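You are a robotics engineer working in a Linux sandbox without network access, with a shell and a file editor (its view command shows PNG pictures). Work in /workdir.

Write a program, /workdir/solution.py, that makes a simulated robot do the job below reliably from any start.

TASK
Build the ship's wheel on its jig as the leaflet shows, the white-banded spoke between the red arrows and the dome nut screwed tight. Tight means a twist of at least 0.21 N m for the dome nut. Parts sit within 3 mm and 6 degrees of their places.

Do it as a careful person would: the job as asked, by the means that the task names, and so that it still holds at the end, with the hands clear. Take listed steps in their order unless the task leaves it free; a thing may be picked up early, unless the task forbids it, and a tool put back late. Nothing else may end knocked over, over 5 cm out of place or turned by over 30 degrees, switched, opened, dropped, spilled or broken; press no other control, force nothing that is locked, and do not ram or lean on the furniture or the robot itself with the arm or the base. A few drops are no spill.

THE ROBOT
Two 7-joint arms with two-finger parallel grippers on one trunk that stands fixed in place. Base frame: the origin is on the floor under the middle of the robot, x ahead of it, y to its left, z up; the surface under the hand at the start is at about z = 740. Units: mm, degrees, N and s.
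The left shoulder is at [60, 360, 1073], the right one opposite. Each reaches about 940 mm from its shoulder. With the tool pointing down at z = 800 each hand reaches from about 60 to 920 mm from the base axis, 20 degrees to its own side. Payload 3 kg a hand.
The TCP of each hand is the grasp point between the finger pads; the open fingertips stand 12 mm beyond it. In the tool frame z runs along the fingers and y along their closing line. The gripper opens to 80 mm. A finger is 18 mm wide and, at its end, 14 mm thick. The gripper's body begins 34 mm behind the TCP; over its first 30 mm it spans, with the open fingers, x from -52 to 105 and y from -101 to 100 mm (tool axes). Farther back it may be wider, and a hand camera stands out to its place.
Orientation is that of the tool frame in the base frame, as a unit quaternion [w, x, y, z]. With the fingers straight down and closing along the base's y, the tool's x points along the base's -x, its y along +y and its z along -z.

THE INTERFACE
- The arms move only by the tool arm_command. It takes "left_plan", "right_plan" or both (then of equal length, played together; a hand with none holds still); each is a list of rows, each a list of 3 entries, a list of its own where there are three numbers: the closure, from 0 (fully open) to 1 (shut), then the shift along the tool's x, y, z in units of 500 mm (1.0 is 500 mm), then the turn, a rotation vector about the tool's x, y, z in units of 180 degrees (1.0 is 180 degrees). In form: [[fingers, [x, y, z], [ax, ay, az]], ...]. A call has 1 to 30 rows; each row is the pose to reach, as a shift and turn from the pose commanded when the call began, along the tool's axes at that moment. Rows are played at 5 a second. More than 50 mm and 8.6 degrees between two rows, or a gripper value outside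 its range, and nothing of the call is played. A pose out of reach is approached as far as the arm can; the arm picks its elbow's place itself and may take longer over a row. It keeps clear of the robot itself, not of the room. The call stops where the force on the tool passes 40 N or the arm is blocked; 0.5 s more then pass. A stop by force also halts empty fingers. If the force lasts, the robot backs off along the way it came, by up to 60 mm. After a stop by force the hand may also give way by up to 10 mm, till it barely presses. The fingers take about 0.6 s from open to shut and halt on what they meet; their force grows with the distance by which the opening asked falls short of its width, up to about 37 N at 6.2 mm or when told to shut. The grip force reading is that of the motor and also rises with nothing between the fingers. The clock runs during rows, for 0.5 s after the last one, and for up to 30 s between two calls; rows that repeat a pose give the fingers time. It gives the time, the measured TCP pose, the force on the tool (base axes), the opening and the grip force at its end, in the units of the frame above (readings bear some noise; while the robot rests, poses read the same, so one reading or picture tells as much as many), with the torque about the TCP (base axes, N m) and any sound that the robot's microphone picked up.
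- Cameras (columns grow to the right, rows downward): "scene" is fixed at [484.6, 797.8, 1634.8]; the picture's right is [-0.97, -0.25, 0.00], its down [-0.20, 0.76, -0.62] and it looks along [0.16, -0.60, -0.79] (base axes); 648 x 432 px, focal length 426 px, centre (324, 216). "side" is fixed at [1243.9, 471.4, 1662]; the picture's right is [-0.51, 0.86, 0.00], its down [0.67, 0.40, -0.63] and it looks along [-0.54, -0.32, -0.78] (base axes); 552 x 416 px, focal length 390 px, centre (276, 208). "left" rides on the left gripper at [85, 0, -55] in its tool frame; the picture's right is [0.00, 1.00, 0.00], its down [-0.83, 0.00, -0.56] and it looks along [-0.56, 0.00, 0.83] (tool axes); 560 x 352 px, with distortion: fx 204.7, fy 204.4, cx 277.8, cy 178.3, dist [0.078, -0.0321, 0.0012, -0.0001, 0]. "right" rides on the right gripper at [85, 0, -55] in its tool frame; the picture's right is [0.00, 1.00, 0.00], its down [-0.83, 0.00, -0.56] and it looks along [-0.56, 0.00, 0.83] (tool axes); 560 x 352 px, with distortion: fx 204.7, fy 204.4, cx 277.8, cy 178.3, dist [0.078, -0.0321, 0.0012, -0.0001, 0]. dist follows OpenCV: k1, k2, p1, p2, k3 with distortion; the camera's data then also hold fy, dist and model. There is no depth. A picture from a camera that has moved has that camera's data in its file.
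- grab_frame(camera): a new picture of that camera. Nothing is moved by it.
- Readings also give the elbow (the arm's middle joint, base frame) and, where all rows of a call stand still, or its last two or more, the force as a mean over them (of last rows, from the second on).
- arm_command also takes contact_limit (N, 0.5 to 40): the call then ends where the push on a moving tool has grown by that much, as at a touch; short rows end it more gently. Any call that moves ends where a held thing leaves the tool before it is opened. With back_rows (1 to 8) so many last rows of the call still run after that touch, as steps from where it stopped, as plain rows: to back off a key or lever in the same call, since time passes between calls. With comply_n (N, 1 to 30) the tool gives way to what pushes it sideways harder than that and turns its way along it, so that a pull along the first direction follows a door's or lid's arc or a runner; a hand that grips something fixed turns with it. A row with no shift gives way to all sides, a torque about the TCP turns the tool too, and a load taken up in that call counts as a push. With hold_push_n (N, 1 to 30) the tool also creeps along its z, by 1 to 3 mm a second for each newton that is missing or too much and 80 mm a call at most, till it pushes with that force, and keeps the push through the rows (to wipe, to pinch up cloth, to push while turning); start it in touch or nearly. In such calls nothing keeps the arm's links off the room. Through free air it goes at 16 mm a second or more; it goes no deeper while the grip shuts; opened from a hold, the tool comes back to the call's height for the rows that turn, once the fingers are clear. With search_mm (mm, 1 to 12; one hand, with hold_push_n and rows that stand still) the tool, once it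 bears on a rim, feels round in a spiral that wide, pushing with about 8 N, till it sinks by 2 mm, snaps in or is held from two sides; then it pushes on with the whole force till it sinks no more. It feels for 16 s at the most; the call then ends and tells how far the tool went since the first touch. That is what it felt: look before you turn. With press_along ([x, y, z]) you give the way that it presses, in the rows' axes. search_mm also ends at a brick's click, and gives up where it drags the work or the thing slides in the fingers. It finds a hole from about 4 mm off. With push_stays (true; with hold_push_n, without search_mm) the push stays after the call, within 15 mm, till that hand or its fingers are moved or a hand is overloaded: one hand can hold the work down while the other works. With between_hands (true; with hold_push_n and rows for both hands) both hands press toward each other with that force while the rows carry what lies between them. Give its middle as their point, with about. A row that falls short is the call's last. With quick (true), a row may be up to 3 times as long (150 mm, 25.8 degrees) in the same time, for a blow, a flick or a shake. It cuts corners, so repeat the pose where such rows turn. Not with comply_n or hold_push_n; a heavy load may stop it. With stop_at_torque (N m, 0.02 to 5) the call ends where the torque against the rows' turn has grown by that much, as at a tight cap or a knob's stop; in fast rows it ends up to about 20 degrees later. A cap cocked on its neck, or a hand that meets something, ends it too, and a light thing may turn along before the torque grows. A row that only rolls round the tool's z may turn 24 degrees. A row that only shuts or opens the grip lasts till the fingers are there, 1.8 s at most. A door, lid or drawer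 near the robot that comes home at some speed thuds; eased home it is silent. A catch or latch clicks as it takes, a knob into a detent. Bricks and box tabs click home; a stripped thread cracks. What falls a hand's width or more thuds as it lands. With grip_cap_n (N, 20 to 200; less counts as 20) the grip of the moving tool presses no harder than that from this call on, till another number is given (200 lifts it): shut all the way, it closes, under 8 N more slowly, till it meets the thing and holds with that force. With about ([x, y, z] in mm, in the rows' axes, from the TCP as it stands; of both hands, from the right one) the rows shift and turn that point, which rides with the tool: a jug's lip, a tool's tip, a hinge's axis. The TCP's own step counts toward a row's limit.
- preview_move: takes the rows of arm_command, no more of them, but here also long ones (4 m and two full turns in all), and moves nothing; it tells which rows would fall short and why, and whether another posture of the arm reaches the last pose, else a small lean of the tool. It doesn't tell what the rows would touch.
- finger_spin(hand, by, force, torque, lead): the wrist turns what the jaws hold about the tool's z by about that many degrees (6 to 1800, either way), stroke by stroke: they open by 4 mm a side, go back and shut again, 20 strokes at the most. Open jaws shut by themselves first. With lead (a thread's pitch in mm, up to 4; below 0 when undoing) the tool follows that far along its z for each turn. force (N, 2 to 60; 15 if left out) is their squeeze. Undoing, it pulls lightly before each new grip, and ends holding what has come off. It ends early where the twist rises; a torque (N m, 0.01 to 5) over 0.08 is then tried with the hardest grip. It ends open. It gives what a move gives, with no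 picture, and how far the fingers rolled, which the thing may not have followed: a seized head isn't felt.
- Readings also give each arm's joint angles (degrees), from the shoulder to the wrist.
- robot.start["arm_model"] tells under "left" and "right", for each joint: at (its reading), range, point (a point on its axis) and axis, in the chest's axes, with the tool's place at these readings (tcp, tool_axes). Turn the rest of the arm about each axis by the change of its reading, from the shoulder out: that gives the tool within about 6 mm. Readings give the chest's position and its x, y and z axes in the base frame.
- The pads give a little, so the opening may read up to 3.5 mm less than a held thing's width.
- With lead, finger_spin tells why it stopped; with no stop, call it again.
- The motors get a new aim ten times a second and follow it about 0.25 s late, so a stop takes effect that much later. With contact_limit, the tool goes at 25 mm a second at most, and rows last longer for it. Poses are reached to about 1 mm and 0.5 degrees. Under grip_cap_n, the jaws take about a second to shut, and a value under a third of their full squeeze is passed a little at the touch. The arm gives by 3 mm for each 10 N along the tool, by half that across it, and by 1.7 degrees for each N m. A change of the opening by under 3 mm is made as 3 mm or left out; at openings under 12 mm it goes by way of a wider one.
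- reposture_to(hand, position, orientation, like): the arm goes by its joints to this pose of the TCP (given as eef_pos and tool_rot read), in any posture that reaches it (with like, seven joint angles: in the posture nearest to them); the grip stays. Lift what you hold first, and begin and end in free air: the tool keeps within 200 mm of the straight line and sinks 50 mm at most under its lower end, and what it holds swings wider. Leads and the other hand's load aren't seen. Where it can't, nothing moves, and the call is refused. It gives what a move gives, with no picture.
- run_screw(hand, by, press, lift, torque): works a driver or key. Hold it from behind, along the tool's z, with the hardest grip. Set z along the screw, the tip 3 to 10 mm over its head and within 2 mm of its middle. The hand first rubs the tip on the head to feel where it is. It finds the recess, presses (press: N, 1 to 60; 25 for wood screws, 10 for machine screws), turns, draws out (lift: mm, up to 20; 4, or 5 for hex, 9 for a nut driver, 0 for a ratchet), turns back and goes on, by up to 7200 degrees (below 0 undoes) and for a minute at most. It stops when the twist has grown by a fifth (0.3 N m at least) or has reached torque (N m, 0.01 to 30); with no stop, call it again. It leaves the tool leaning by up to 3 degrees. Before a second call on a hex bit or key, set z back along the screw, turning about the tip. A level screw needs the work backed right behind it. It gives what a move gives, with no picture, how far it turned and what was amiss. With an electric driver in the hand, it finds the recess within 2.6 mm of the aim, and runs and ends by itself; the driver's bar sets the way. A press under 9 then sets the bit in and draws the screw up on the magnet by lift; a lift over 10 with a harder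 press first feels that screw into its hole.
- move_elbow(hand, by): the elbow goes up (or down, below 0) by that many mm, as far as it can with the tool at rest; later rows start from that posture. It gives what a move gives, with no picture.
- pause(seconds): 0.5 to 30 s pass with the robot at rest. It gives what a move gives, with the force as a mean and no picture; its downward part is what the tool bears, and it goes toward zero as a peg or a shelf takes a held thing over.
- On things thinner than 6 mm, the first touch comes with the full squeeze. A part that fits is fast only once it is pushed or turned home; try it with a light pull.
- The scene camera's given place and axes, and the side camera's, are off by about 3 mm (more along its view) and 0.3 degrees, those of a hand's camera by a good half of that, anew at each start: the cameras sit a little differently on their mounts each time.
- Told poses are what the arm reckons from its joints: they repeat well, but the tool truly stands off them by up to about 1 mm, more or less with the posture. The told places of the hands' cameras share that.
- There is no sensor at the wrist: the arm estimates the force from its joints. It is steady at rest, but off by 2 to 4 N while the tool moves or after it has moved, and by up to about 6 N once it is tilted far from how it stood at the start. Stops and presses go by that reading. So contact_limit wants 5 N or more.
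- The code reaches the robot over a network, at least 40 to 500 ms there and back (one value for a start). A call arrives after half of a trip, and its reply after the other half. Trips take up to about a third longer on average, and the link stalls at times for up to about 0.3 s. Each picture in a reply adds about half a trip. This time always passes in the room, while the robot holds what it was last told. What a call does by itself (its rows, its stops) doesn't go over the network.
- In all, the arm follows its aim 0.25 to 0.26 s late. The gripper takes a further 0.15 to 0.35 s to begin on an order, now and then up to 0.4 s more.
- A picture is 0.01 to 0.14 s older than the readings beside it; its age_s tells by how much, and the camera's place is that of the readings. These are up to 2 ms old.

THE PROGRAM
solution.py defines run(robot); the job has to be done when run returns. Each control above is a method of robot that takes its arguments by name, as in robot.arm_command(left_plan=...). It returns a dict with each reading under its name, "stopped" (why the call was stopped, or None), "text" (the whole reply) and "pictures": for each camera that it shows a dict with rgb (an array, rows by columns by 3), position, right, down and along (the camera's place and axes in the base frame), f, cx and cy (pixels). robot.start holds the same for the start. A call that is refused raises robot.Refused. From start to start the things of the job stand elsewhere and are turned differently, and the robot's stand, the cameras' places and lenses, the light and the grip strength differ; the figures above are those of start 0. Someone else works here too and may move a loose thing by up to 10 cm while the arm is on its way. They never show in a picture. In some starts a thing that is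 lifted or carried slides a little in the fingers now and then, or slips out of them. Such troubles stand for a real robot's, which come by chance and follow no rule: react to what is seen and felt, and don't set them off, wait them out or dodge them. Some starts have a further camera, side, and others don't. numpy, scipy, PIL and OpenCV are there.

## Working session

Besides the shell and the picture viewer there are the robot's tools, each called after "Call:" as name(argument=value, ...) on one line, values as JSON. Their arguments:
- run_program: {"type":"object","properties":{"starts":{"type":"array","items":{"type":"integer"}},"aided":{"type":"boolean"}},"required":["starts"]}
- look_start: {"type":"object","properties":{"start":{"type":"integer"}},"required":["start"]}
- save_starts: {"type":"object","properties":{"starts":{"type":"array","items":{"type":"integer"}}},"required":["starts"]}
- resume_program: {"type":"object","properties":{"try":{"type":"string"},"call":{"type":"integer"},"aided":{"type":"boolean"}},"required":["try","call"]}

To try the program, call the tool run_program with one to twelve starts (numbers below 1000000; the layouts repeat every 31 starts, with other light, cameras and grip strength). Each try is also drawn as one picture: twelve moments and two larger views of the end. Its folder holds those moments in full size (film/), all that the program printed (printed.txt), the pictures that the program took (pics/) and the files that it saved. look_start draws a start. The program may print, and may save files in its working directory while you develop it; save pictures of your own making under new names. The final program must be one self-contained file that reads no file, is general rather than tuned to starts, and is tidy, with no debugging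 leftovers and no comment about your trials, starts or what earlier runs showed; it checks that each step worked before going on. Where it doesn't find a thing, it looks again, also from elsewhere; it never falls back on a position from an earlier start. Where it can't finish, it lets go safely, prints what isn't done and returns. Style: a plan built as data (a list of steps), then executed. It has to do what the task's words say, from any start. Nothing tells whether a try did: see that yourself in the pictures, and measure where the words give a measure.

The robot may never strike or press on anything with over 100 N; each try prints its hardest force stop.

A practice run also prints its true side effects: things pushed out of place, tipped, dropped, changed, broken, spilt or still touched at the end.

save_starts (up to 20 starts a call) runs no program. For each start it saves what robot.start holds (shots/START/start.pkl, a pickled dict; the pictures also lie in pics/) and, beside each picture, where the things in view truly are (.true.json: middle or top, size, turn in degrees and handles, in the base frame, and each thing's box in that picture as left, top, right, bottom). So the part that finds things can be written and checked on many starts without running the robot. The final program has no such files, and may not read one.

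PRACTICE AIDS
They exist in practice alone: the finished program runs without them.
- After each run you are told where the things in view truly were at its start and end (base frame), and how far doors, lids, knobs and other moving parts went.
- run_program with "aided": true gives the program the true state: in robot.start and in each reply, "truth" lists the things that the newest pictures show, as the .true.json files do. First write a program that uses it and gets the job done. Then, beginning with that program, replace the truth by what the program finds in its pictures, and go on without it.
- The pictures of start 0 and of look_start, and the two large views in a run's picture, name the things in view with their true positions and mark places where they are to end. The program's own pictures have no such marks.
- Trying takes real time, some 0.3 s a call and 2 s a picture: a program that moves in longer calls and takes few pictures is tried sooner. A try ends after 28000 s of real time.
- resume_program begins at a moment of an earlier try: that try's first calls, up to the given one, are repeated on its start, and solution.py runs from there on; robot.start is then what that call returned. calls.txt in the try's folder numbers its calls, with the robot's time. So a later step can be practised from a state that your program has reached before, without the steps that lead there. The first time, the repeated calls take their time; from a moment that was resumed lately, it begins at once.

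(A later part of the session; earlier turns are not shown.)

```bash
cd /workdir && cat src/d_view.py src/e_find.py
```

```text
# ---------------------------------------------------------------------------------------------
# Pictures and the fitting of shapes to them

# A fit narrows its search for edges by these steps, in pixels
ROUGH, FULL, FINE = (4, 2.5, 1.5, 0.9), (4, 3, 2, 1.3, 0.9, 0.7), (1.3, 0.9, 0.7)


class Body:
    """A pose to be measured. `sigma` tells how well it is known beforehand, along and about its
    own axes; zero keeps that part of it fixed."""

    def __init__(self, pose, sigma=(0,) * 6, shape=None):
        self.prior = np.array(pose, float)
        self.sigma = np.array(sigma, float)
        self.twist = np.zeros(6)
        self.shape = shape

    @property
    def pose(self):
        return self.prior @ from_twist(self.twist)


class View:
    """A picture. The camera stands at the told pose, then the arm's error, then its mount's."""

    def __init__(self, picture, mount=None, table=None):
        self.rgb = picture["rgb"].astype(np.float32)
        self.size = np.array(self.rgb.shape[1::-1])
        self.smooth = cv2.GaussianBlur(self.rgb, (0, 0), 0.6)
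        self.focal = np.array([picture["f"], picture.get("fy", picture["f"])])
        self.centre = np.array([picture["cx"], picture["cy"]]) - PIXEL_MIDDLE
        self.dist = np.array(picture.get("dist", np.zeros(5)), float)
        told = frame(picture["position"])
        axes = np.array([picture["right"], picture["down"], picture["along"]], float).T
        told[:3, :3] = Rotation.from_matrix(axes).as_matrix()
        self.told = Body(told)
        self.mount = mount or Body(np.eye(4))
        self.blockers = []
        logs = np.log(self.smooth + 4)
        self.tint = logs[..., :2] - logs[..., 1:]
        self.table = table_tint([self]) if table is None else table

    @property
    def pose(self):
        return self.told.pose @ self.mount.pose

    def lens(self, points):
        """Pixels of points in the camera's axes; those behind it or far aside land outside."""
        depth = np.maximum(points[..., 2], 1e-3)
        x, y = points[..., 0] / depth, points[..., 1] / depth
        k1, k2, p1, p2, k3 = self.dist
        r = np.minimum(x * x + y * y, 2.9)
        gain = 1 + r * (k1 + r * (k2 + r * k3))
        bent = np.stack([x * gain + 2 * p1 * x * y + p2 * (r + 2 * x * x),
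                         y * gain + p1 * (r + 2 * y * y) + 2 * p2 * x * y], -1)
        return np.where((x * x + y * y < 9)[..., None], bent * self.focal + self.centre, -1e3)

    def pixels(self, points):
        return self.lens(carry(inverse(self.pose), points))

    def inside(self, pixels, margin=2):
        return ((pixels > margin) & (pixels < self.size - 1 - margin)).all(-1)

    def shows(self, points, others=()):
        """Which points lie in the picture with nothing known in front of them."""
        shown, camera = self.inside(self.pixels(points)), self.pose[:3, 3]
        for other in self.blockers + list(others):
            to_other = inverse(other.pose)
            eye = carry(to_other, camera)
            margin = 1.5 if other in self.blockers else -0.25
            shown[shown] = ~other.shape.hides(eye, carry(to_other, points[shown]), margin)
        return shown


def sample(image, pixels):
    """Bilinear values of an image at an array (rows, columns, 2) of pixels."""
    pixels = pixels.astype(np.float32)
    return cv2.remap(image, pixels[..., 0], pixels[..., 1], cv2.INTER_LINEAR, borderMode=cv2.BORDER_REPLICATE)


def visible_edges(view, body, others):
    """Indices of the body's edge points that the view shows."""
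    shape, pose = body.shape, body.pose
    own_eye = carry(inverse(pose), view.pose[:3, 3])
    sight = unit(own_eye - shape.points)
    a, b = (shape.normal_a * sight).sum(1), (shape.normal_b * sight).sum(1)
    index = np.flatnonzero((a * b < 0) | (shape.creased & (a > 0) & (b > 0)))
    index = index[view.inside(view.pixels(carry(pose, shape.points[index])), 4)]
    index = index[~shape.hides(own_eye, shape.points[index])]
    return index[view.shows(carry(pose, shape.points[index]), [other for other in others if other is not body])]


class Trace:
    """The edges that a picture shows across the visible edge points of a body."""

    STEP = 0.5

    def __init__(self, view, body, others, reach):
        self.view, self.body = view, body
        self.index = visible_edges(view, body, others)
        shape = body.shape
        self.points = shape.points[self.index]
        self.origin = self.project()
        ahead = view.pixels(carry(body.pose, self.points + 0.1 * shape.tangents[self.index])) - self.origin
        self.normals = unit(ahead)[:, ::-1] * (1, -1)
        self.weights = np.minimum(10 * np.linalg.norm(ahead, axis=1) * shape.lengths[self.index], 3.0) / 3
        self.places = self.strengths = np.zeros((len(self.index), 1))
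        if not len(self.index):
            return
        offsets = np.arange(-reach - 1, reach + 1.01, self.STEP)
        across = self.origin[:, None] + self.normals[:, None] * offsets[:, None]
        along = unit(ahead)[:, None]
        colours = sum(sample(view.smooth, across + along * k) for k in (-0.8, 0, 0.8)) / 3
        change = (colours[:, 2:] - colours[:, :-2]) / (2 * self.STEP)
        grey = change.mean(2, keepdims=True)
        slope = np.linalg.norm(grey + 2.5 * (change - grey), axis=2)
        before, here, after = slope[:, :-2], slope[:, 1:-1], slope[:, 2:]
        bend = np.minimum(before - 2 * here + after, -1e-6)
        self.places = offsets[2:-2] + self.STEP * np.clip((before - after) / (2 * bend), -0.5, 0.5)
        contrast = here / (colours[:, 2:-2].mean(2) + 25)
        self.strengths = ((here > before) & (here >= after)) * np.clip((contrast - 0.03) / 0.12, 0, 1)

    def project(self):
        return self.view.pixels(carry(self.body.pose, self.points))

    def offsets(self):
        return ((self.project() - self.origin) * self.normals).sum(1)

    def match(self, width):
        """For each point, the way to the edge that it most likely belongs to, and its belief."""
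        ways = self.places - self.offsets()[:, None]
        belief = self.strengths * np.exp(-0.5 * (ways / width) ** 2)
        total = belief.sum(1)
        return (belief * ways).sum(1) / (total + 1e-9), total / (total + 0.25)


def fit(views, bodies, others=(), widths=FULL):
    """Move the free poses until the bodies' edges lie on the pictures' edges.
    Returns the share of each body's visible edges that is confirmed."""
    everything = list(bodies) + list(others)
    unknown = list(dict.fromkeys(list(bodies) + [b for v in views for b in (v.told, v.mount)]))
    slots = [(body, k) for body in unknown for k in np.flatnonzero(body.sigma)]
    stiffness = np.array([body.sigma[k] ** -2 for body, k in slots])
    for width in widths:
        traces = [Trace(v, b, everything, math.ceil(2.5 * width + 1)) for v in views for b in bodies]
        traces = [t for t in traces if len(t.index)]
        slopes = [sensitivity(trace, slots) for trace in traces]
        for _ in range(4 if slots else 0):
            normal = np.diag(stiffness)
            pull = -stiffness * np.array([body.twist[k] for body, k in slots])
            for trace, slope in zip(traces, slopes):
                way, belief = trace.match(width)
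                weighted = slope.T * (belief * trace.weights / width ** 2)
                normal, pull = normal + weighted @ slope, pull + weighted @ way
            for (body, k), step in zip(slots, np.linalg.solve(normal, pull)):
                body.twist[k] += step
    shares = []
    for body in bodies:
        own = [t for t in traces if t.body is body]
        seen = sum(t.weights.sum() for t in own)
        shares.append(sum(t.match(0.7)[1] @ t.weights for t in own) / (0.8 * seen + 3))
    return shares


def sensitivity(trace, slots):
    """How far each point of a trace moves across its edge for a unit of each unknown."""
    base = trace.offsets()
    slope = np.zeros((len(base), len(slots)))
    for column, (body, k) in enumerate(slots):
        if body in (trace.body, trace.view.told, trace.view.mount):
            body.twist[k] += 0.01
            slope[:, column] = (trace.offsets() - base) / 0.01
            body.twist[k] -= 0.01
    return slope


# ---------------------------------------------------------------------------------------------
# Finding things by their colour and outline

CELL = 2.0


def ramp(value, low, high):
    return np.clip((value - low) / (high - low), 0, 1)


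def table_tint(views):
    """The table is the bluest of the large, evenly tinted areas."""
    tints = np.concatenate([v.tint[::2, ::2][v.smooth[::2, ::2, 1] > 60] for v in views])
    counts, reds, yellows = np.histogram2d(tints[:, 0], tints[:, 1], bins=60, range=[[-0.3, 0.3]] * 2)
    counts = cv2.GaussianBlur(counts, (0, 0), 1.2)
    peaks = np.argwhere((counts >= cv2.dilate(counts, np.ones((5, 5)))) & (counts > 0.2 * counts.max()))
    i, j = min(peaks, key=lambda peak: peak.sum())
    return np.array([reds[i], yellows[j]]) + 0.005


def stuff_of(tint, stuff):
    """How much tints (red over green, green over blue, less the table's) look like that stuff."""
    red, yellow = tint[..., 0], tint[..., 1]
    if stuff == "wood":
        return ramp(red - 0.5 * yellow, 0.04, 0.11) * ramp(red - 0.7 * yellow, 0, 0.08) * ramp(red, 0.85, 0.7)
    if stuff == "brass":
        return ramp(yellow, 0.38, 0.58) * ramp(0.85 * yellow - red, 0, 0.1)
    if stuff == "plywood":
        return ramp(yellow, 0.1, 0.18) * ramp(yellow, 0.5, 0.4) * ramp(red - 0.5 * yellow, 0.12, 0.05)
    if stuff == "red":
        return ramp(red - 0.7 * yellow, 0.35, 0.6)
    return ramp(red + yellow, 0.17, 0.3)


class Chart:
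    """What several views show of a level plane, drawn as seen from above."""

    def __init__(self, views, low, high, height):
        self.low = np.array(low, float)
        xs, ys = (np.arange(a, b, CELL) for a, b in zip(low, high))
        grid = np.stack(np.meshgrid(xs, ys, [height], indexing="ij"), -1)[:, :, 0]
        self.tints, self.weights = [], []
        for view in views:
            sight = grid - view.pose[:3, 3]
            sharpness = (np.abs(sight[..., 2]) / np.linalg.norm(sight, axis=-1) ** 2 * 300) ** 3
            coarse = view.shows(grid[::3, ::3].reshape(-1, 3)).reshape(grid[::3, ::3].shape[:2])
            coarse = cv2.erode(coarse.astype(np.uint8), np.ones((3, 3), np.uint8))
            shown = coarse.repeat(3, 0).repeat(3, 1)[:len(xs), :len(ys)]
            self.tints.append(sample(view.tint, view.pixels(grid)) - view.table)
            self.weights.append(shown * sharpness)
        self.seen = sum(self.weights) > 0.01

    def layer(self, stuff):
        total = sum(w * stuff_of(t, stuff) for t, w in zip(self.tints, self.weights))
        return (total / (sum(self.weights) + 1e-3)).astype(np.float32)

    def place(self, cell):
        return self.low + CELL * np.array(cell)

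    def cell(self, place):
        return np.round((np.asarray(place)[..., :2] - self.low) / CELL).astype(int)


def paint(image, pixels, value):
    """Fill the hull of the pixels (column, row)."""
    cv2.fillConvexPoly(image, cv2.convexHull(np.round(pixels * 16).astype(np.int32)), float(value), shift=4)


def corners_of(shape, pose):
    return [carry(pose, solid.reshape(-1, 3)) for solid in shape.solids]


def footprint(shape, pose, low, size):
    """The cells, counted from the corner `low`, that a shape covers."""
    mask = np.zeros(size, np.uint8)
    for corners in corners_of(shape, pose):
        paint(mask, (corners[:, :2] - low)[:, ::-1] / CELL, 1)
    return mask


def disc(radius):
    return cv2.getStructuringElement(cv2.MORPH_ELLIPSE, (2 * round(radius / CELL) + 1,) * 2)


class Relief:
    """The height of the table and of the things on it, each spread by a margin."""

    LOW, SIZE = np.array((0.0, -900.0)), (650, 900)

    def __init__(self, things, margin):
        heights = np.full(self.SIZE, TABLE_HEIGHT, np.float32)
        solids = [corners for thing in things for corners in corners_of(thing.shape, thing.pose)]
        for corners in sorted(solids, key=lambda corners: corners[:, 2].max()):
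            paint(heights, (corners[:, :2] - self.LOW)[:, ::-1] / CELL, corners[:, 2].max())
        self.heights = cv2.dilate(heights, disc(margin))

    def under(self, points):
        cells = np.clip(np.round((points[..., :2] - self.LOW) / CELL).astype(int), 0, np.subtract(self.SIZE, 1))
        return self.heights[cells[..., 0], cells[..., 1]]


def outline_peaks(chart, layer, shape, yaws, least, most):
    """Places and turns at which the shape's footprint is filled and its surroundings are not."""
    half = int((shape.radius + np.linalg.norm(shape.middle[:2]) + 16) / CELL)
    best, turns = np.zeros(layer.shape, np.float32), np.zeros(layer.shape)
    for yaw in yaws:
        inner = footprint(shape, frame(yaw=yaw), np.full(2, -half * CELL), (2 * half + 1,) * 2)
        ring = cv2.dilate(inner, disc(10)) - cv2.dilate(inner, disc(2))
        score = cv2.filter2D(layer, -1, inner / inner.sum() - ring / ring.sum(), borderType=cv2.BORDER_CONSTANT)
        turns[score > best] = yaw
        best = np.maximum(best, score)
    cells = np.argwhere((best > least) & (best >= cv2.dilate(best, disc(14))))
    cells = sorted(cells, key=lambda cell: -best[tuple(cell)])[:most]
    return [(chart.place(cell), turns[tuple(cell)]) for cell in cells]


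def find_jig(views, low, high):
    """The jig as a measured body, or None."""
    height = TABLE_HEIGHT + JIG_THICKNESS
    chart = Chart(views, low, high, height)
    red = chart.layer("red")
    for place, _ in outline_peaks(chart, chart.layer("plywood"), JIG, [0], 0.3, 3):
        ways = chart.place(np.argwhere(red > 0.4)) - place
        ways = ways[np.linalg.norm(ways, axis=1) < JIG_RADIUS + 5]
        if len(ways) > 20:
            jig = Body(frame([*place, height], heading(np.median(ways, axis=0))), (8, 8, 3, 0, 0, 5), JIG)
            if fit(best_views(views, jig, 3), [jig], widths=FULL)[0] > 0.5:
                return jig
    return None


def best_views(views, body, count, points=None):
    """The views that show most of the body, or of some points on it, and from nearest."""
    points = carry(body.pose, body.shape.points[::17] if points is None else points)

    def worth(view):
        return view.shows(points).mean() ** 3 / np.linalg.norm(view.pose[:3, 3] - body.pose[:3, 3]) ** 2

    ranked = sorted(((worth(view), k) for k, view in enumerate(views)), reverse=True)
    return [views[k] for value, k in ranked[:count] if value > 0.2 * ranked[0][0]]


def stuff_at(views, points, stuff, others=()):
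    """How much the points that the views show look like that stuff, on average."""
    values = [np.zeros(0)]
    for view in views:
        shown = points[view.shows(points, others)]
        if len(shown):
            values.append(stuff_of(sample(view.tint, view.pixels(shown)[None])[0] - view.table, stuff))
    return float(np.concatenate(values).sum() / (len(np.concatenate(values)) + 1))


@lru_cache(maxsize=None)
def core_points(shape, count=60):
    """Points spread evenly just under the surface of a shape."""
    pool = np.concatenate([corners.mean(0) + share * (corners - corners.mean(0))
                           for corners in corners_of(shape, np.eye(4)) for share in (0.75, 0.4)])
    chosen, distances = [], np.full(len(pool), np.inf)
    for _ in range(count):
        chosen.append(pool[np.argmax(distances)])
        distances = np.minimum(distances, np.linalg.norm(pool - chosen[-1], axis=1))
    return np.array(chosen)


def measure(views, kind, pose, sigma, others=(), widths=FULL):
    """Fit a part to the views from a first guess. Returns its pose and a score from 0 to 1."""
    body = Body(pose, sigma, kind.shape)
    if not kind.period:
        body.sigma[5] = 0
    share = fit(views, [body], others, widths)[0]
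    filled = stuff_at(views, carry(body.pose, core_points(kind.shape)), kind.stuff, others)
    return body.pose, min(share, 1.0) * float(ramp(filled, 0.1, 0.55))


def best_of(measurements):
    return max(measurements, key=lambda measurement: measurement[1])


def overlap(first, second):
    a, b = (footprint(part.shape, part.pose, first.pose[:2, 3] - 120, (120, 120)) for part in (first, second))
    return (a & b).sum() / max(min(a.sum(), b.sum()), 1)


def square_up(views, pose):
    """The hub's slots repeat every 45 degrees, but its square bore only every 90."""
    choices = [pose, pose @ frame(yaw=45)]
    shares = [fit(views, [Body(choice, shape=BORE)], widths=(0.7,))[0] for choice in choices]
    return choices[int(np.argmax(shares))]


def band_of(views, pose):
    """How little the middle of a spoke's shaft looks like wood."""
    points = carry(pose, [(x, y, 3) for x in np.linspace(-50, -35, 8) for y in (-3, 0, 3)])
    return 1 - stuff_at(best_views(views, Body(pose, shape=SPOKE.shape), 2), points, "wood")


def find_parts(views, low, high):
    """Parts that lie flat on the table, best first."""
    chart = Chart(views, low, high, TABLE_HEIGHT + 11)
    layers = {stuff: chart.layer(stuff) for stuff in ("wood", "brass")}
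    searches = [(SPOKE, range(0, 360, 4), 14, [np.eye(4), frame((-29, 0, 0), 180)]),
                (HUB, [0], 3, HUB.twins), (CAP, [0], 3, CAP.twins),
                (SEGMENT, range(0, 360, 10), 26, [np.eye(4), frame((-3, 0, 0), 180)]), (NUT, [0], 6, NUT.twins)]
    found = []
    for kind, yaws, most, twins in searches:
        for place, yaw in outline_peaks(chart, layers[kind.stuff], kind.shape, yaws, 0.22, most):
            guess = Part(kind, frame([*place, TABLE_HEIGHT + kind.rest], yaw))
            if any(score > 0.6 and other.shape.radius > 1.2 * kind.shape.radius and overlap(guess, other) > 0.4
                   for score, other in found):
                continue
            near = best_views(views, guess, 2)
            pose, score = best_of(measure(near, kind, guess.pose @ twin, (5, 5, 1, 0, 0, 8), (), ROUGH) for twin in twins)
            if score > 0.58:
                found.append((score, Part(kind, square_up(near, pose) if kind is HUB else pose)))
    parts = []
    for score, part in sorted(found, key=lambda pair: -pair[0] * pair[1].shape.radius ** 0.3):
        if all(overlap(part, other) < 0.3 for other in parts):
            parts.append(part)
    bands = [band_of(views, part.pose) if part.kind is SPOKE else 0 for part in parts]
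    if max(bands, default=0) > 0.5:
        parts[int(np.argmax(bands))].kind = KING
    return parts


def covered(view, things):
    """Which pixels of the view the things cover."""
    mask = np.zeros(view.rgb.shape[:2], np.uint8)
    for thing in things:
        for corners in corners_of(thing.shape, thing.pose):
            pixels = view.pixels(corners)
            if (pixels[:, 0] > -900).sum() > 2:
                paint(mask, pixels[pixels[:, 0] > -900], 1)
    return cv2.dilate(mask, np.ones((3, 3), np.uint8)) > 0


def evidence(view, stuff, things=()):
    """An image: 1 where the view shows that stuff, -1 where it does not, and 0 where the things
    that are known already leave it open."""
    image = (2 * stuff_of(view.tint - view.table, stuff) - 1).astype(np.float32)
    things = [thing for thing in things if thing.shape is not JIG]
    image[covered(view, things) & (image < 0)] = 0
    alike = [thing for thing in things if thing.shape is LEAFLET or thing.kind.stuff == stuff]
    image[covered(view, alike + view.blockers)] = 0
    image = cv2.GaussianBlur(image, (0, 0), 1.0)
    image[[0, -1]] = image[:, [0, -1]] = 0
    return image


def evolve(poses, worth, spread, rounds=14):
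    """Improve on a crowd of poses by varying the best ones. Returns those and their worth, best first."""
    random = np.random.default_rng(0)
    for k in range(rounds):
        best = poses[np.argsort(-worth(poses))[:120]]
        twists = random.normal(size=(12 * len(best), 6)) * spread * 0.85 ** k
        changes = np.tile(np.eye(4), (len(twists), 1, 1))
        changes[:, :3, :3] = Rotation.from_rotvec(twists[:, 3:], degrees=True).as_matrix()
        changes[:, :3, 3] = twists[:, :3]
        poses = np.r_[best, best.repeat(12, 0) @ changes]
    values = worth(poses)
    return poses[np.argsort(-values)], np.sort(values)[::-1]


def mean_evidence(views, images, points, poses):
    """For each of many poses, the mean evidence at the points that ride with it."""
    values = []
    for some in np.array_split(poses, len(poses) // 5000 + 1):
        places = points @ some[:, :3, :3].transpose(0, 2, 1) + some[:, None, :3, 3]
        values.append(sum(sample(image, view.pixels(places)).mean(1) for view, image in zip(views, images)))
    return np.concatenate(values) / len(views)


def find_leaflet(views, jig):
    """The leaflet's stand beyond the jig, by the pattern of its pictures, or None."""
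    pictures, paper = leaflet_marks()
    foot = frame((0, 0, -JIG_THICKNESS)) @ jig.pose
    views = best_views(views, Body(foot @ frame((240, 0, 0)), shape=LEAFLET), 5, pictures)
    if not views:
        return None
    images = [evidence(view, "print") for view in views]
    poses = np.array([foot @ frame((x, y, 0), yaw) for x, y, yaw in
                      product(range(150, 350, 14), range(-160, 170, 14), range(-20, 21, 5))])
    poses, values = evolve(poses, lambda p: mean_evidence(views, images, pictures, p) - mean_evidence(views, images, paper, p),
                           np.array((5, 5, 0, 0, 0, 2)), 8)
    log("leaflet", to_twist(inverse(foot) @ poses[0]), values[0])
    return Body(poses[0], shape=LEAFLET) if values[0] > 0.5 else None


def halo_points(shape, lie):
    """Points in a level ring round a shape that lies so."""
    low = np.full(2, -140.0)
    outline = cv2.findContours(cv2.dilate(footprint(shape, lie, low, (140, 140)), disc(12)),
                               cv2.RETR_EXTERNAL, cv2.CHAIN_APPROX_NONE)[0][0][:, 0, ::-1]
    places = low + CELL * outline[::len(outline) // 20]
    return np.c_[places, np.zeros(len(places))]


def find_fallen(views, kind, place, things):
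    """A part that lies anyhow near a place, even on other things. Returns its pose and a score."""
    images = [evidence(view, kind.stuff, things) for view in views]
    surplus = [np.maximum(image, 0) for image in images]
    spots = place + np.array(list(product(range(-120, 121, 10), repeat=2)))
    floors = np.minimum(Relief(things, 8).under(spots), TABLE_HEIGHT + 40)
    guesses = []
    for pitch, roll in kind.lies:
        lie = frame(pitch=pitch, roll=roll) @ frame(-kind.shape.middle)
        core, halo = carry(lie, core_points(kind.shape)), halo_points(kind.shape, lie)
        headings = np.array(turns(0, 12) if kind.stuff == "wood" else turns(0, 45 if pitch % 180 else 360))
        poses = np.tile(headings, (len(spots), 1, 1))
        poses[:, :3, 3] = np.c_[spots, floors - core[:, 2].min()].repeat(len(headings), 0)
        poses, values = evolve(poses, lambda p: mean_evidence(views, images, core, p) - mean_evidence(views, surplus, halo, p),
                               np.array((4, 4, 4, 6, 5, 5)))
        log("   lie", pitch, to_twist(poses[0]), values[0])
        guesses += [poses[0] @ lie @ twin for twin in kind.twins if values[0] > 0.05]
    rough = [measure(views, kind, guess, (4, 4, 4, 12, 12, 12), things, ROUGH) for guess in guesses]
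    rough = sorted(rough, key=lambda measurement: -measurement[1])[:3]
    log("   rough", [(to_twist(pose).round().tolist(), round(score, 2)) for pose, score in rough])
    return best_of([(None, 0)] + [measure(views, kind, pose, (3, 3, 3, 8, 8, 8), things) for pose, _ in rough])
```

```bash
cd /workdir && cat src/f_arm.py src/g_ways.py
```

```text
# ---------------------------------------------------------------------------------------------
# The arms

DOWN = frame(pitch=180)
FULL_OPENING = 80.0
CAMERA_PLACE = (85, 0, -54.5)
UPPER_ARM, FOREARM, WRIST_BEHIND, WRIST_ASIDE = 326.6, 392.8, 207.0, 88.0
STRAIGHT_ELBOW, UPPER_ARM_SET = 26.8, 14.6
TRAVEL_HEIGHT = TABLE_HEIGHT + 140
SWEEP = 140.0   # the room that the gripper's body needs round it as it swings


class Trouble(Exception):
    """An attempt went wrong in a way that another attempt may mend."""


def nearest_along(path, pose):
    """The pose on the straight lines through the path that is nearest to the given one."""
    between = [a @ from_twist(share * to_twist(inverse(a) @ b))
               for a, b in zip(path, path[1:]) for share in np.linspace(0, 1, 11)]
    return min(between, key=lambda other: np.linalg.norm(to_twist(inverse(other) @ pose)))


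class Arm:
    def __init__(self, robot, name):
        self.robot, self.name, self.state = robot, name, robot.start
        self.side = 1 if name == "left" else -1
        self.shoulder = np.add(robot.start["chest position"], robot.start["arm_model"][name]["point"][0])
        self.home = frame((400, self.side * 425, TABLE_HEIGHT + 340)) @ DOWN
        self.closure = 0.0
        self.mount = Body(np.eye(4))
        self.table = None        # the table's tint in this hand's camera
        self.leaflet = None
        self.error = np.eye(4)   # from where the arm reckons its tool to be to where it was seen
        self.aim = self.told     # the pose last commanded, from which rows are counted
        self.part = None         # the part in the fingers
        self.held = None         # its pose in the tool's axes
        self.failures = []       # poses that the arm did not get to

    def read(self, name):
        return self.state[f"{self.name}_{name}"]

    @property
    def told(self):
        pose = frame(self.read("eef_pos"))
        pose[:3, :3] = Rotation.from_quat(np.roll(self.read("tool_rot"), -1)).as_matrix()
        return pose

    @property
    def pose(self):
        return self.error @ self.told

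    def bearing(self, place):
        return heading(place[:2] - self.shoulder[:2])

    def posture(self, pose):
        """Joint angles that reach the pose with the whole arm in one plane, elbow up."""
        (x, y, z), way = pose[:3, :3].T, pose[:3, 3] - self.shoulder
        out = unit(way - (way @ z) * z)
        ahead, up = way @ out - WRIST_ASIDE, WRIST_BEHIND - way @ z
        span = min(max(math.hypot(ahead, up), 100), UPPER_ARM + FOREARM)
        bend = math.acos(min((span ** 2 - UPPER_ARM ** 2 - FOREARM ** 2) / (2 * UPPER_ARM * FOREARM), 1))
        rise = math.atan2(up, ahead) + math.atan2(FOREARM * math.sin(bend), UPPER_ARM + FOREARM * math.cos(bend))
        upper, elbow = 90 - UPPER_ARM_SET - math.degrees(rise), STRAIGHT_ELBOW + math.degrees(bend)
        roll = self.side * math.degrees(math.atan2(-out @ y, -out @ x))
        return np.array([-self.side * heading(way), upper - math.degrees(math.asin(out[2])),
                         0, elbow, 0, 180 - upper - elbow, wrap(roll + 45) - 45])

    def strain(self, pose):
        """Above zero where the pose is too far away, below zero where it is too near."""
        joints = self.posture(pose)
        return max(39 - joints[3], 0) - max(joints[3] - 168, 7 - joints[5], 0)

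    def within_reach(self, pose):
        """The pose, moved level toward or away from the shoulder as far as need be."""
        out = unit((pose[:3, 3] - self.shoulder) * (1, 1, 0))
        for _ in range(80):
            strain = self.strain(pose)
            if not strain:
                break
            pose = shifted(pose, -4 * np.sign(strain) * out)
        return pose

    def in_free_air(self, pose):
        """The pose, lifted to the travel height and drawn back from the leaflet as far as need be."""
        pose = shifted(pose, (0, 0, max(TRAVEL_HEIGHT - pose[2, 3], 0)))
        if self.leaflet:
            ahead, _, up = carry(inverse(self.leaflet.pose) @ pose, (0, 0, -40))
            pose = shifted(pose, -max(ahead + SWEEP - up * LEAFLET_LEAN, 0) * self.leaflet.pose[:3, 0])
        return self.within_reach(pose)

    def command(self, rows, **options):
        plan = [[self.closure, (row[:3] / 500).tolist(), (row[3:] / 180).tolist()] for row in rows]
        self.state = self.robot.arm_command(**{f"{self.name}_plan": plan}, **options)
        log("   cmd", self.name, len(rows), options, self.state["stopped"], level=2)
        return self.state["stopped"]

    def follow(self, poses, stride=45.0, **options):
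        """Pass through the poses in straight lines. Returns why the arm stopped, if it did."""
        path = [self.aim]
        for pose in poses:
            start, twist = path[-1], to_twist(inverse(self.error @ path[-1]) @ pose)
            count = math.ceil(max(np.linalg.norm(twist[:3]) / stride, np.linalg.norm(twist[3:]) / 8, 0.1))
            path += [start @ from_twist(twist * (k + 1) / count) for k in range(count)]
        path.append(path[-1])
        for first in range(1, len(path), 30):
            rows = path[first:first + 30]
            stopped = self.command([to_twist(inverse(self.aim) @ pose) for pose in rows], **options)
            if not stopped:
                self.aim = rows[-1]
            else:
                self.aim = nearest_along([self.aim] + rows, self.told) if "row's line" in stopped else self.told
            if self.part and ("left the tool" in (stopped or "") or self.read("finger_gap") < 6):
                raise Trouble(f"the {self.part.kind.name} slipped out of the fingers")
            if stopped:
                return stopped
        return None

    def go(self, *poses, **options):
        """Follow poses through free air."""
        stopped = self.follow(poses, **options)
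        lag = to_twist(inverse(self.aim) @ self.told)
        if np.linalg.norm(lag[:3]) > 2.2 or np.linalg.norm(lag[3:]) > 1:
            log("   lag", lag)
            self.aim = self.told
            stopped = stopped or self.follow(poses[-1:], **options)
        if stopped or np.linalg.norm(self.pose[:3, 3] - poses[-1][:3, 3]) > 6:
            self.fail(poses[-1], stopped or "out of reach")

    def fail(self, pose, why):
        self.failures.append(pose)
        raise Trouble(f"the {self.name} arm fell short: {why}")

    def withdraw(self):
        """Straight up, then back into free air."""
        up = self.within_reach(shifted(self.pose, (0, 0, max(TRAVEL_HEIGHT - self.pose[2, 3], 0))))
        if np.linalg.norm((self.in_free_air(up) - self.pose)[:3, 3]) > 10:
            self.go(up, self.in_free_air(up))

    def travel(self, pose):
        """Take the empty hand to the pose from above, in a fresh posture."""
        self.withdraw()
        above = self.in_free_air(pose)
        turn = np.roll(Rotation.from_matrix(above[:3, :3]).as_quat(), 1)
        self.error = np.eye(4)
        try:
            self.state = self.robot.reposture_to(hand=self.name, position=above[:3, 3].tolist(),
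                                                 orientation=turn.tolist(), like=self.posture(above).tolist())
        except self.robot.Refused as refusal:
            self.fail(pose, refusal)
        log("   swing", self.name, to_twist(inverse(above) @ self.pose), self.posture(above).round(), np.round(self.read("joint angles")), self.state["stopped"], level=2)
        self.aim = self.told if self.state["stopped"] else above
        if self.state["stopped"]:
            self.fail(pose, self.state["stopped"])
        if np.linalg.norm(above - pose) > 1:
            self.go(pose)

    def open_to(self, opening):
        """Returns the opening that the fingers reach."""
        self.closure = 1 - min(opening / FULL_OPENING, 1)
        self.command([np.zeros(6)] * 3)
        return self.read("finger_gap")

    def spin(self, **options):
        """Turn what is between the fingers, stroke by stroke. Returns why that stopped, if it did."""
        self.state = self.robot.finger_spin(hand=self.name, **options)
        log(" spin", [l for l in self.state["text"].split("\n") if not l.startswith(("left_", "right_", "chest"))], self.pose[:3, 3], self.read("finger_gap"))
        self.aim = self.told
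        return self.state["stopped"]

    def look(self):
        self.error = np.eye(4)
        picture = self.robot.grab_frame(camera=self.name)["pictures"][self.name]
        view = View({**picture, "position": carry(self.pose, CAMERA_PLACE)}, self.mount, self.table)
        view.blockers = [Body(self.pose, shape=finger_shape(self.read("finger_gap")))]
        keep(self, view)
        return view
# ---------------------------------------------------------------------------------------------
# Choosing grips and ways

SPARE_OPENING = 7.0
PITCHES = (0, 8, 14, 20, 26, 31, 36, 41, -8, -14, -20)


@dataclass(frozen=True, eq=False)
class Grip:
    pose: np.ndarray   # of the tool, in the part's axes
    width: float
    cost: float = 0.0


@dataclass
class Way:
    """An arm takes a part with a grip and puts it at `goal`: its seat, or a place on the table."""
    cost: float
    arm: Arm = None
    grip: Grip = None
    goal: np.ndarray = None
    final: bool = False


@lru_cache(maxsize=None)
def open_gripper(width):
    return gripper_points(width + SPARE_OPENING)


@lru_cache(maxsize=None)
def seating_grips(kind):
    """Grips with the fingertips just clear of what lies under them, the handiest first."""
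    tips = open_gripper(kind.width)[open_gripper(kind.width)[:, 2] > 0]
    grips = []
    for aim, pitch in product(kind.aims, (0,) if kind is NUT else PITCHES):
        lean = DOWN @ frame(pitch=pitch)
        pose = aim @ shifted(lean, (*-4 * lean[:2, 2], kind.ledge + 3 - carry(lean, tips)[:, 2].min()))
        blind = kind in SPOKES and pose[0, 0] > 0   # the camera sees the tenon only from its own side
        grips.append(Grip(pose, kind.width, max(0.5 * pitch, -pitch) + 0.4 * apart(aim, DOWN) + 6 * blind))
    return sorted(grips, key=lambda grip: grip.cost)


@lru_cache(maxsize=None)
def moving_grips(kind):
    """Grips from all sides, for only moving a part."""
    return [Grip(hold.pose @ frame(pitch=pitch) @ frame((0, 0, depth - 12), turn), hold.width,
                 hold.cost + max(hold.depths) - depth)
            for hold in kind.holds for pitch, turn, depth in product(hold.pitches, (0, 180), hold.depths)]


def clearance(points, things):
    return min([thing.shape.distance(carry(inverse(thing.pose), points)) for thing in things] + [20.0])


def lean_of(tool):
    return 180 - tilt_of(tool)


def lifted(tool, by):
    """The tool's pose, moved up as straight as may be with something between its fingers."""
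    closing = tool[:3, 1]
    return shifted(tool, by * unit((0, 0, 1) - closing[2] * closing))


def effort(arm, tool, lift=45.0):
    """How awkward it is to come down to the tool's pose; infinite where the arm cannot."""
    from_other_hand = np.linalg.norm(tool[:2, 3] - arm.home[:2, 3] * (1, -1))
    elbow, wrist, roll = arm.posture(tool)[[3, 5, 6]]
    if from_other_hand < 250 or abs(roll + 45) > 176 or arm.strain(tool) or arm.strain(shifted(tool, (0, 0, lift))):
        return math.inf
    failures = sum(apart(tool, pose) < 30 and np.trace(tool[:3, :3].T @ pose[:3, :3]) > 2.85 for pose in arm.failures)
    return (0.6 * max(64 - elbow, elbow - 156, 0) + 0.3 * max(16 - wrist, 0) + 0.2 * max(340 - from_other_hand, 0)
            + 0.01 * abs(roll + 45) + 0.6 * max(abs(roll + 45) - 150, 0) + 30 * failures)


def crowding(pose, grip, things):
    """How near the open gripper comes to the things when a part is at the pose; infinite where
    it would land on one."""
    points = carry(pose @ grip.pose, open_gripper(grip.width))
    gap = points[:, 2].min() - TABLE_HEIGHT + 1
    gap = min(gap, clearance(points, things)) if gap > 1 else -1
    return 6 * max(3 - gap, 0) if gap > -0.5 else math.inf


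def alike(kind, pose):
    """The poses in which a part sits just as it does in this one."""
    return [pose @ turn for turn in turns(0, int(kind.period) or 30)]


def direct_way(arms, part, seat, things):
    """The easiest way to take a part straight to its seat."""
    kind, best, goals = part.kind, Way(math.inf), alike(part.kind, seat)
    for grip, arm in product(seating_grips(kind), arms):
        if grip.cost >= best.cost or tilt_of(part.pose) > 25:
            break
        tool = part.pose @ grip.pose
        cost = grip.cost + effort(arm, tool)
        if cost >= best.cost:
            continue
        roll = arm.posture(tool)[6]
        costs = [effort(arm, goal @ grip.pose, kind.stages[0][0] + 10) + 0.02 * abs(arm.posture(goal @ grip.pose)[6] - roll)
                 for goal in goals]
        cost, goal = cost + min(costs), goals[int(np.argmin(costs))]
        if cost < best.cost:
            cost += crowding(part.pose, grip, things) + crowding(goal, grip, things)
        if cost < best.cost:
            best = Way(cost, arm, grip, goal, final=True)
    return best


def laid_down(part, grip):
    """How a part is let go over the table's origin with this grip: as level and as low as the
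    gripper allows, and level enough to fall flat by itself. Returns the cost and that pose."""
    corners = np.concatenate(corners_of(part.shape, np.eye(4)))
    choices = [(math.inf, None)]
    for tilt in range(0, 37, 6):
        pose = levelled(shifted(part.pose, -part.pose[:3, 3]), 1 - min(tilt / (tilt_of(part.pose) + 1e-6), 1))
        bottom = carry(pose, corners)[:, 2].min()
        fall = max(bottom + 1.5 - carry(pose @ grip.pose, open_gripper(grip.width))[:, 2].min(), 0)
        if fall < 7 and lean_of(pose @ grip.pose) < 55:
            choices.append((0.02 * tilt ** 2 + 2 * fall + 0.2 * lean_of(pose @ grip.pose),
                            shifted(pose, (0, 0, TABLE_HEIGHT + fall - bottom))))
    return min(choices, key=lambda choice: choice[0])


def ways_to_take(arm, part, things):
    """The best few ways for an arm to take a part and lay it flat; the place is still open."""
    tools = [(grip, part.pose @ grip.pose) for grip in moving_grips(part.kind)]
    ways = [Way(grip.cost + 0.3 * lean_of(tool) + effort(arm, tool), arm, grip) for grip, tool in tools if lean_of(tool) < 55]
    best = []
    for way in sorted(ways, key=lambda way: way.cost):
        if way.cost == math.inf or len(best) == 3 and way.cost > best[-1].cost:
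            break
        way.cost += crowding(part.pose, way.grip, [part, *things])
        if way.cost < math.inf:
            cost, way.goal = laid_down(part, way.grip)
            way.cost += cost
        if way.cost < math.inf:
            best = sorted(best + [way], key=lambda other: other.cost)[:3]
    return best


def way_aside(take, part, scene, placer=None, seat=None):
    """The easiest way on from a take to a free place on the table, if need be one from which the
    arm `placer` can take the part to its seat."""
    things = scene.things(part)
    best, tried, relief = Way(math.inf), 0, Relief(things, 16)
    spots = np.array([spot for spot in product(range(200, 1000, 20), range(-700, 700, 20))
                      if scene.depth_in_area(spot) > 15], float)
    spans = np.array([np.linalg.norm(spots - arm.shoulder[:2], axis=1) for arm in (take.arm, placer or take.arm)])
    detours = np.maximum(np.abs(spans - 560) - 150, 0).sum(0) + 0.1 * np.linalg.norm(spots - part.pose[:2, 3], axis=1)
    for index, turn in product(np.argsort(detours), turns(0, 30)):
        pose = shifted(turn @ take.goal, (*spots[index], 0))
        points = carry(pose, core_points(part.shape))
        if relief.under(points).max() > TABLE_HEIGHT or scene.from_middle(points).min() < WHEEL_RADIUS + 15:
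            continue
        cost = take.cost + effort(take.arm, pose @ take.grip.pose) + 0.02 * abs(wrap(yaw_of(turn)))
        if cost < best.cost:
            tried += 1
            cost += crowding(pose, take.grip, things)
        if cost < best.cost and placer:
            flat = frame((*pose[:2, 3], TABLE_HEIGHT + part.kind.rest), yaw_of(levelled(pose)))
            cost += direct_way([placer], Part(part.kind, flat), seat, things).cost
        if cost < best.cost:
            best = Way(cost, take.arm, take.grip, pose)
        if tried > (30 if best.arm else 150):
            break
    return best


def carrying_path(arm, goal, scene):
    """Tool poses that take the held part over the goal: low, and as little over other things as may be."""
    start, to_tool = arm.pose @ arm.held, inverse(arm.held)
    first, last = arm.pose, goal @ to_tool
    wrist = arm.read("joint angles")[6]
    wrist += wrap(arm.posture(first)[6] - wrist)
    swing = arm.bearing(goal[:3, 3]) - arm.bearing(start[:3, 3])
    roll = arm.side * (arm.posture(last)[6] - wrist)
    roll += wrap(yaw_of(last) - yaw_of(first) - swing - roll)
    tip = to_twist(inverse(start) @ frame(yaw=-roll - swing) @ goal) * (0, 0, 0, 1, 1, 1)
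    way = (goal - start)[:3, 3] * (1, 1, 0)
    part_points = carry(arm.held, arm.part.shape.points[::5])
    points = np.r_[part_points, open_gripper(arm.part.kind.width)[::2]]
    relief, best = Relief(scene.things(), 6), (math.inf, None)
    for bow in (0, 45, -45, 90, -90, 140, -140):
        count = math.ceil(max(math.hypot(np.linalg.norm(way), 2.2 * bow) / 24, abs(roll + swing) / 6, np.linalg.norm(tip) / 4, 1))
        tools, heights, cost = [], [], 0.0
        for share in np.linspace(0, 1, count + 1):
            place = start[:3, 3] + share * way + bow * math.sin(math.pi * share) * np.cross(unit(way), (0, 0, 1))
            yaw = share * roll + arm.bearing(place) - arm.bearing(start[:3, 3])
            pose = frame(place, yaw) @ shifted(start, -start[:3, 3]) @ from_twist(share * tip)
            tools.append(arm.within_reach(shifted(pose @ to_tool, (0, 0, TRAVEL_HEIGHT - 70 - place[2]))))
            places = carry(tools[-1], points)
            floors = relief.under(places)
            heights.append(tools[-1][2, 3] + (np.maximum(floors + 12, TABLE_HEIGHT + 31) - places[:, 2]).max())
            cost += 1 + 5 * (floors[:len(part_points)] > TABLE_HEIGHT + JIG_THICKNESS + 1).mean()
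            cost += 0.3 * max(25 - scene.depth_in_area(place), 0)
        heights = maximum_filter1d(heights, 3)
        heights = np.minimum(np.maximum.accumulate(heights), np.maximum.accumulate(heights[::-1])[::-1])
        cost += (heights - TABLE_HEIGHT - 45).sum() / 15
        if cost < best[0]:
            best = cost, [arm.within_reach(shifted(tool, (0, 0, height - tool[2, 3]))) for tool, height in zip(tools, heights)]
    path = best[1]
    up = arm.within_reach(shifted(first, (0, 0, max(path[0][2, 3] - first[2, 3], 0))))
    return [up] + path[1:]
```

```bash
cd /workdir && cat src/h_scene.py
```

```text
# ---------------------------------------------------------------------------------------------
# The plan

@dataclass(frozen=True, eq=False)
class Step:
    action: str          # "seat", "screw on" or "check"
    kind: Kind = None
    angle: float = 0.0   # of its seat, anticlockwise from the red arrows

    def __str__(self):
        place = f" at {self.angle:g} degrees" if self.kind and self.kind.stuff == "wood" else ""
        return f"{self.action} the {self.kind.name if self.kind else 'wheel'}{place}"


PLAN = [
    Step("seat", HUB),
    Step("seat", KING, 0),
    *(Step("seat", SPOKE, angle) for angle in (90, 180, 270)),
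    *(Step("seat", SPOKE, angle) for angle in (45, 135, 225, 315)),
    *(Step("seat", SEGMENT, angle) for angle in (22.5, 112.5, 202.5, 292.5)),
    *(Step("seat", SEGMENT, angle) for angle in (67.5, 157.5, 247.5, 337.5)),
    Step("check"),
    Step("seat", CAP),
    Step("screw on", NUT),
    Step("check"),
]


# ---------------------------------------------------------------------------------------------
# What is known of the table

SURVEY_HEIGHT = TABLE_HEIGHT + 220
SEAT_HEIGHTS = {HUB: 0.0, CAP: 16.5, NUT: 41.0}

# Views over the table, as (x, y, turn) from the middle of the jig
SURVEY = {"left": [(-60, 400, -100), (-130, 310, 0), (70, 310, 0)],
          "right": [(70, -260, 0), (-130, -220, 0), (-80, -430, 100), (60, -450, 0)]}

# Where a lost part is looked for, from where it was last
SEARCH = [(0, 0), (30, -30), (0, 170), (0, -170), (-150, 85), (-150, -85), (150, 85), (150, -85)]


def nearest_alike(kind, seat, pose):
    """The seat, turned as near to the pose as makes no difference to the part."""
    turn = yaw_of(pose) - yaw_of(seat)
    return seat @ frame(yaw=turn - (wrap(turn, kind.period) if kind.period else 0))


def settled(kind, pose):
    """A measured pose with the wood's upper face up, and exactly flat if it lies so."""
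    if kind.stuff == "wood" and pose[2, 2] < 0:
        pose = pose @ frame(roll=180)
    points = core_points(kind.shape)
    for floor in (TABLE_HEIGHT, TABLE_HEIGHT + JIG_THICKNESS):
        flat = frame((*pose[:2, 3], floor + kind.rest), yaw_of(pose))
        if np.linalg.norm(carry(flat, points) - carry(pose, points), axis=1).max() < 2.5:
            return flat
    return pose


class Scene:
    def __init__(self, robot):
        self.robot = robot
        self.arms = [Arm(robot, "left"), Arm(robot, "right")]
        self.jig = self.leaflet = None
        self.area = None    # an outline that is known to lie on the table
        self.loose = []     # parts that lie about, where their poses tell
        self.lost = []      # parts that are no longer where their poses tell
        self.seated = {}    # parts by the step that placed them
        self.surveys = 0

    def things(self, but=None):
        return [thing for thing in (self.jig, self.leaflet, *self.seated.values(), *self.loose)
                if thing and thing is not but]

    def depth_in_area(self, place):
        return cv2.pointPolygonTest(self.area, (float(place[0]), float(place[1])), True)

    def from_middle(self, points):
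        return np.linalg.norm(points[..., :2] - self.jig.pose[:2, 3], axis=-1)

    def lose(self, part):
        self.loose = [other for other in self.loose if other is not part]
        self.seated = {step: other for step, other in self.seated.items() if other is not part}
        self.lost.append(part)

    # Looking

    def use(self, arm):
        """Only one arm is over the table at a time."""
        for other in self.arms:
            if other is not arm and np.linalg.norm((other.pose - other.home)[:3, 3]) > 20:
                other.travel(other.home)

    def view_from(self, arm, place, yaw):
        self.use(arm)
        arm.travel(arm.in_free_air(frame(place, yaw) @ DOWN))
        return arm.look()

    def views_round(self, place):
        """Views of a place from three sides, by the nearer arm."""
        arm = min(self.arms, key=lambda arm: np.linalg.norm(place - arm.shoulder[:2]))
        return [self.view_from(arm, (*place, TRAVEL_HEIGHT), arm.bearing(place) + arm.side * roll)
                for roll in (75, -45, -165)]

    def locate_jig(self):
        fixed = [View(self.robot.grab_frame(camera="scene")["pictures"]["scene"])]
        for arm, place in zip(self.arms * 2, ((450, 100), (450, -100), (450, 300), (450, -300))):
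            view = self.view_from(arm, (*place, TABLE_HEIGHT + 280), 0)
            jig = find_jig([view], (200, -600), (1050, 700)) or find_jig([view] + fixed, (200, -600), (1050, 700))
            if jig:
                self.jig = Body(frame((*jig.pose[:2, 3], TABLE_HEIGHT + JIG_THICKNESS), yaw_of(jig.pose)), shape=JIG)
                return view
        raise Trouble("the jig was not found")

    def calibrate(self, arm):
        """Four views round the jig tell how the hand's camera sits on its mount."""
        views = [self.view_from(arm, (*self.jig.pose[:2, 3], TRAVEL_HEIGHT), arm.side * yaw)
                 for yaw in (45, -45, -135, -205)]
        arm.mount.sigma[:] = (2, 2, 2, 0.3, 0.3, 0.3)
        jig = Body(self.jig.pose, (3, 3, 0, 0, 0, 1), JIG)
        share = fit(views, [jig])[0]
        arm.mount.sigma[:] = 0
        log("calibrated", arm.name, to_twist(jig.pose), arm.mount.twist, share)
        if share < 0.5:
            raise Trouble("the jig could not be measured")
        self.jig = Body(jig.pose, shape=JIG)
        return views

    def overview(self, arm):
        """Views of the arm's side of the table, from somewhat other places each time."""
        x, y = self.jig.pose[:2, 3] + ((0, 0), (-50, 50), (-20, -40))[self.surveys % 3]
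        return [self.view_from(arm, (x + dx, y + dy, SURVEY_HEIGHT), yaw) for dx, dy, yaw in SURVEY[arm.name]]

    def survey(self):
        """Find the jig and all that lies round it."""
        first, views = self.locate_jig(), []
        for arm in self.arms:
            own = self.calibrate(arm) + self.overview(arm)
            arm.table = table_tint(own)
            for view in own:
                view.table = arm.table
            views += own
        self.take_stock([first] + views)

    def survey_again(self):
        self.take_stock([view for arm in self.arms for view in self.overview(arm)]
                        + self.views_round(self.jig.pose[:2, 3]))

    def take_stock(self, views):
        """Replace what is known of the loose parts by what the views show."""
        self.surveys += 1
        self.leaflet = self.leaflet or find_leaflet(views, self.jig)
        for arm in self.arms:
            arm.leaflet = self.leaflet
        wanted = Counter(step.kind for step in PLAN if step not in self.seated)
        middle, self.loose = self.jig.pose[:2, 3], []
        standing = Relief(self.things(), 1)
        for part in find_parts(views, middle + (-290, -660), middle + (340, 620)):
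            if wanted[part.kind] and standing.under(part.pose[:3, 3]) == TABLE_HEIGHT:
                wanted[part.kind] -= 1
                self.loose.append(part)
        places = [thing.pose[:2, 3] for thing in self.things()] + ([] if self.area is None else list(self.area[:, 0]))
        self.area = cv2.convexHull(np.float32(places))
        log("stock", [(p.kind.name[:3], *p.pose[:2, 3].round().astype(int).tolist()) for p in self.loose], "missing", {k.name: n for k, n in wanted.items() if k and n})

    def find_lost(self):
        """Look for each lost part, first where it was last and then round about."""
        while self.lost:
            part = self.lost[0]
            for offset in SEARCH:
                place = part.pose[:2, 3] + offset
                if any(offset) and self.depth_in_area(place) < -90:
                    continue
                views = self.views_round(place)
                pose, score = find_fallen(views, part.kind, place, self.things())
                log(" search", part.kind.name, place, None if pose is None else to_twist(settled(part.kind, pose)), round(score, 2))
                if score > 0.55:
                    part.pose = settled(part.kind, square_up(views, pose) if part.kind is HUB else pose)
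                    self.loose.append(part)
                    self.recheck(views)
                    break
            self.lost.remove(part)

    def recheck(self, views):
        """Measure the known parts that the views show well, in case they were moved."""
        steps = {part: step for step, part in self.seated.items()}
        for part in self.loose + list(steps):
            others, core = self.things(part), carry(part.pose, core_points(part.shape))
            near = [view for view in views if apart(view.pose, part.pose) < 230 and view.shows(core, others).mean() > 0.5]
            if len(near) < 2:
                continue
            pose, score = measure(near, part.kind, part.pose, (3, 3, 3, 4, 4, 4), others)
            log("   recheck", part.kind.name, steps[part].angle if part in steps else "loose", self.misfit(steps[part], pose) if part in steps else to_twist(inverse(part.pose) @ pose), round(score, 2))
            if score < 0.3 or part in steps and score > 0.55 and not self.in_place(steps[part], pose):
                log("MOVED", part.kind.name)
                self.lose(part)
            elif score > 0.55 and part not in steps:
                part.pose = settled(part.kind, pose)

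    def sight(self, arm, others):
        """A picture at the jig, by which the arm's reckoning is corrected."""
        view = arm.look()
        view.told.sigma[:] = (0.7, 0.7, 0.7, 0.1, 0.1, 0.1)
        share = fit([view], [self.jig], [*self.things(self.jig), *others], (2, *FINE))[0]
        view.told.sigma[:] = 0
        view.told.twist *= share > 0.4
        arm.error = view.told.pose @ inverse(view.told.prior)
        log("  sight", round(share, 2), view.told.twist)
        return view

    def refresh(self, view, part, others=()):
        """Measure a seated part again."""
        play = (0.15, 0.15, 0, 0, 0, 0.7) if part.kind is HUB else (0.5, 0.5, 0, 0, 0, 0.4)
        pose, score = measure([view], part.kind, part.pose, play, [*self.things(part), *others], FINE)
        log("   refresh", part.kind.name, to_twist(inverse(part.pose) @ pose)[[0, 1, 5]], round(score, 2))
        if score > 0.6:
            part.pose = pose

    # Seats

    def neighbours(self, step):
        """The seated parts that decide where this one has to go."""
        if step.kind is SEGMENT:
            return [part for turn in (-22.5, 22.5) for other, part in self.seated.items()
                    if other.kind in SPOKES and abs(wrap(other.angle - step.angle - turn)) < 1]
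        return [part for other, part in self.seated.items() if other.kind is HUB and step.kind in SPOKES]

    def nominal_seat(self, step):
        if step.kind in SEAT_HEIGHTS:
            return self.jig.pose @ frame((0, 0, SEAT_HEIGHTS[step.kind]))
        return self.jig.pose @ on_rim(step.angle) @ frame((0, 0, step.kind.rest))

    def seat(self, step):
        """The seat as the parts round it really lie."""
        seat, near = self.nominal_seat(step), self.neighbours(step)
        if step.kind in SPOKES and near:
            hub = near[0].pose
            slot = hub @ frame(yaw=45 * round((yaw_of(seat) - yaw_of(hub)) / 45))
            inner, outer = carry(slot, (31, 0, 0))[:2], carry(seat, (21, 0, 0))[:2]
            return frame((*(outer - 21.3 * unit(outer - inner)), seat[2, 3]), heading(outer - inner))
        if len(near) == 2:
            first, second = (part.pose[:2, 3] for part in near)
            chord = frame((*(first + second) / 2, seat[2, 3]), heading(second - first) - 90)
            return chord @ frame((RIM_RADIUS * (1 - math.cos(math.radians(22.5))), 0, 0))
        return seat

    def misfit(self, step, pose):
        return to_twist(inverse(nearest_alike(step.kind, self.nominal_seat(step), pose)) @ pose)

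    def in_place(self, step, pose):
        misfit = self.misfit(step, pose)
        return np.linalg.norm(misfit[:3]) < 2.7 and np.linalg.norm(misfit[3:]) < 5
```

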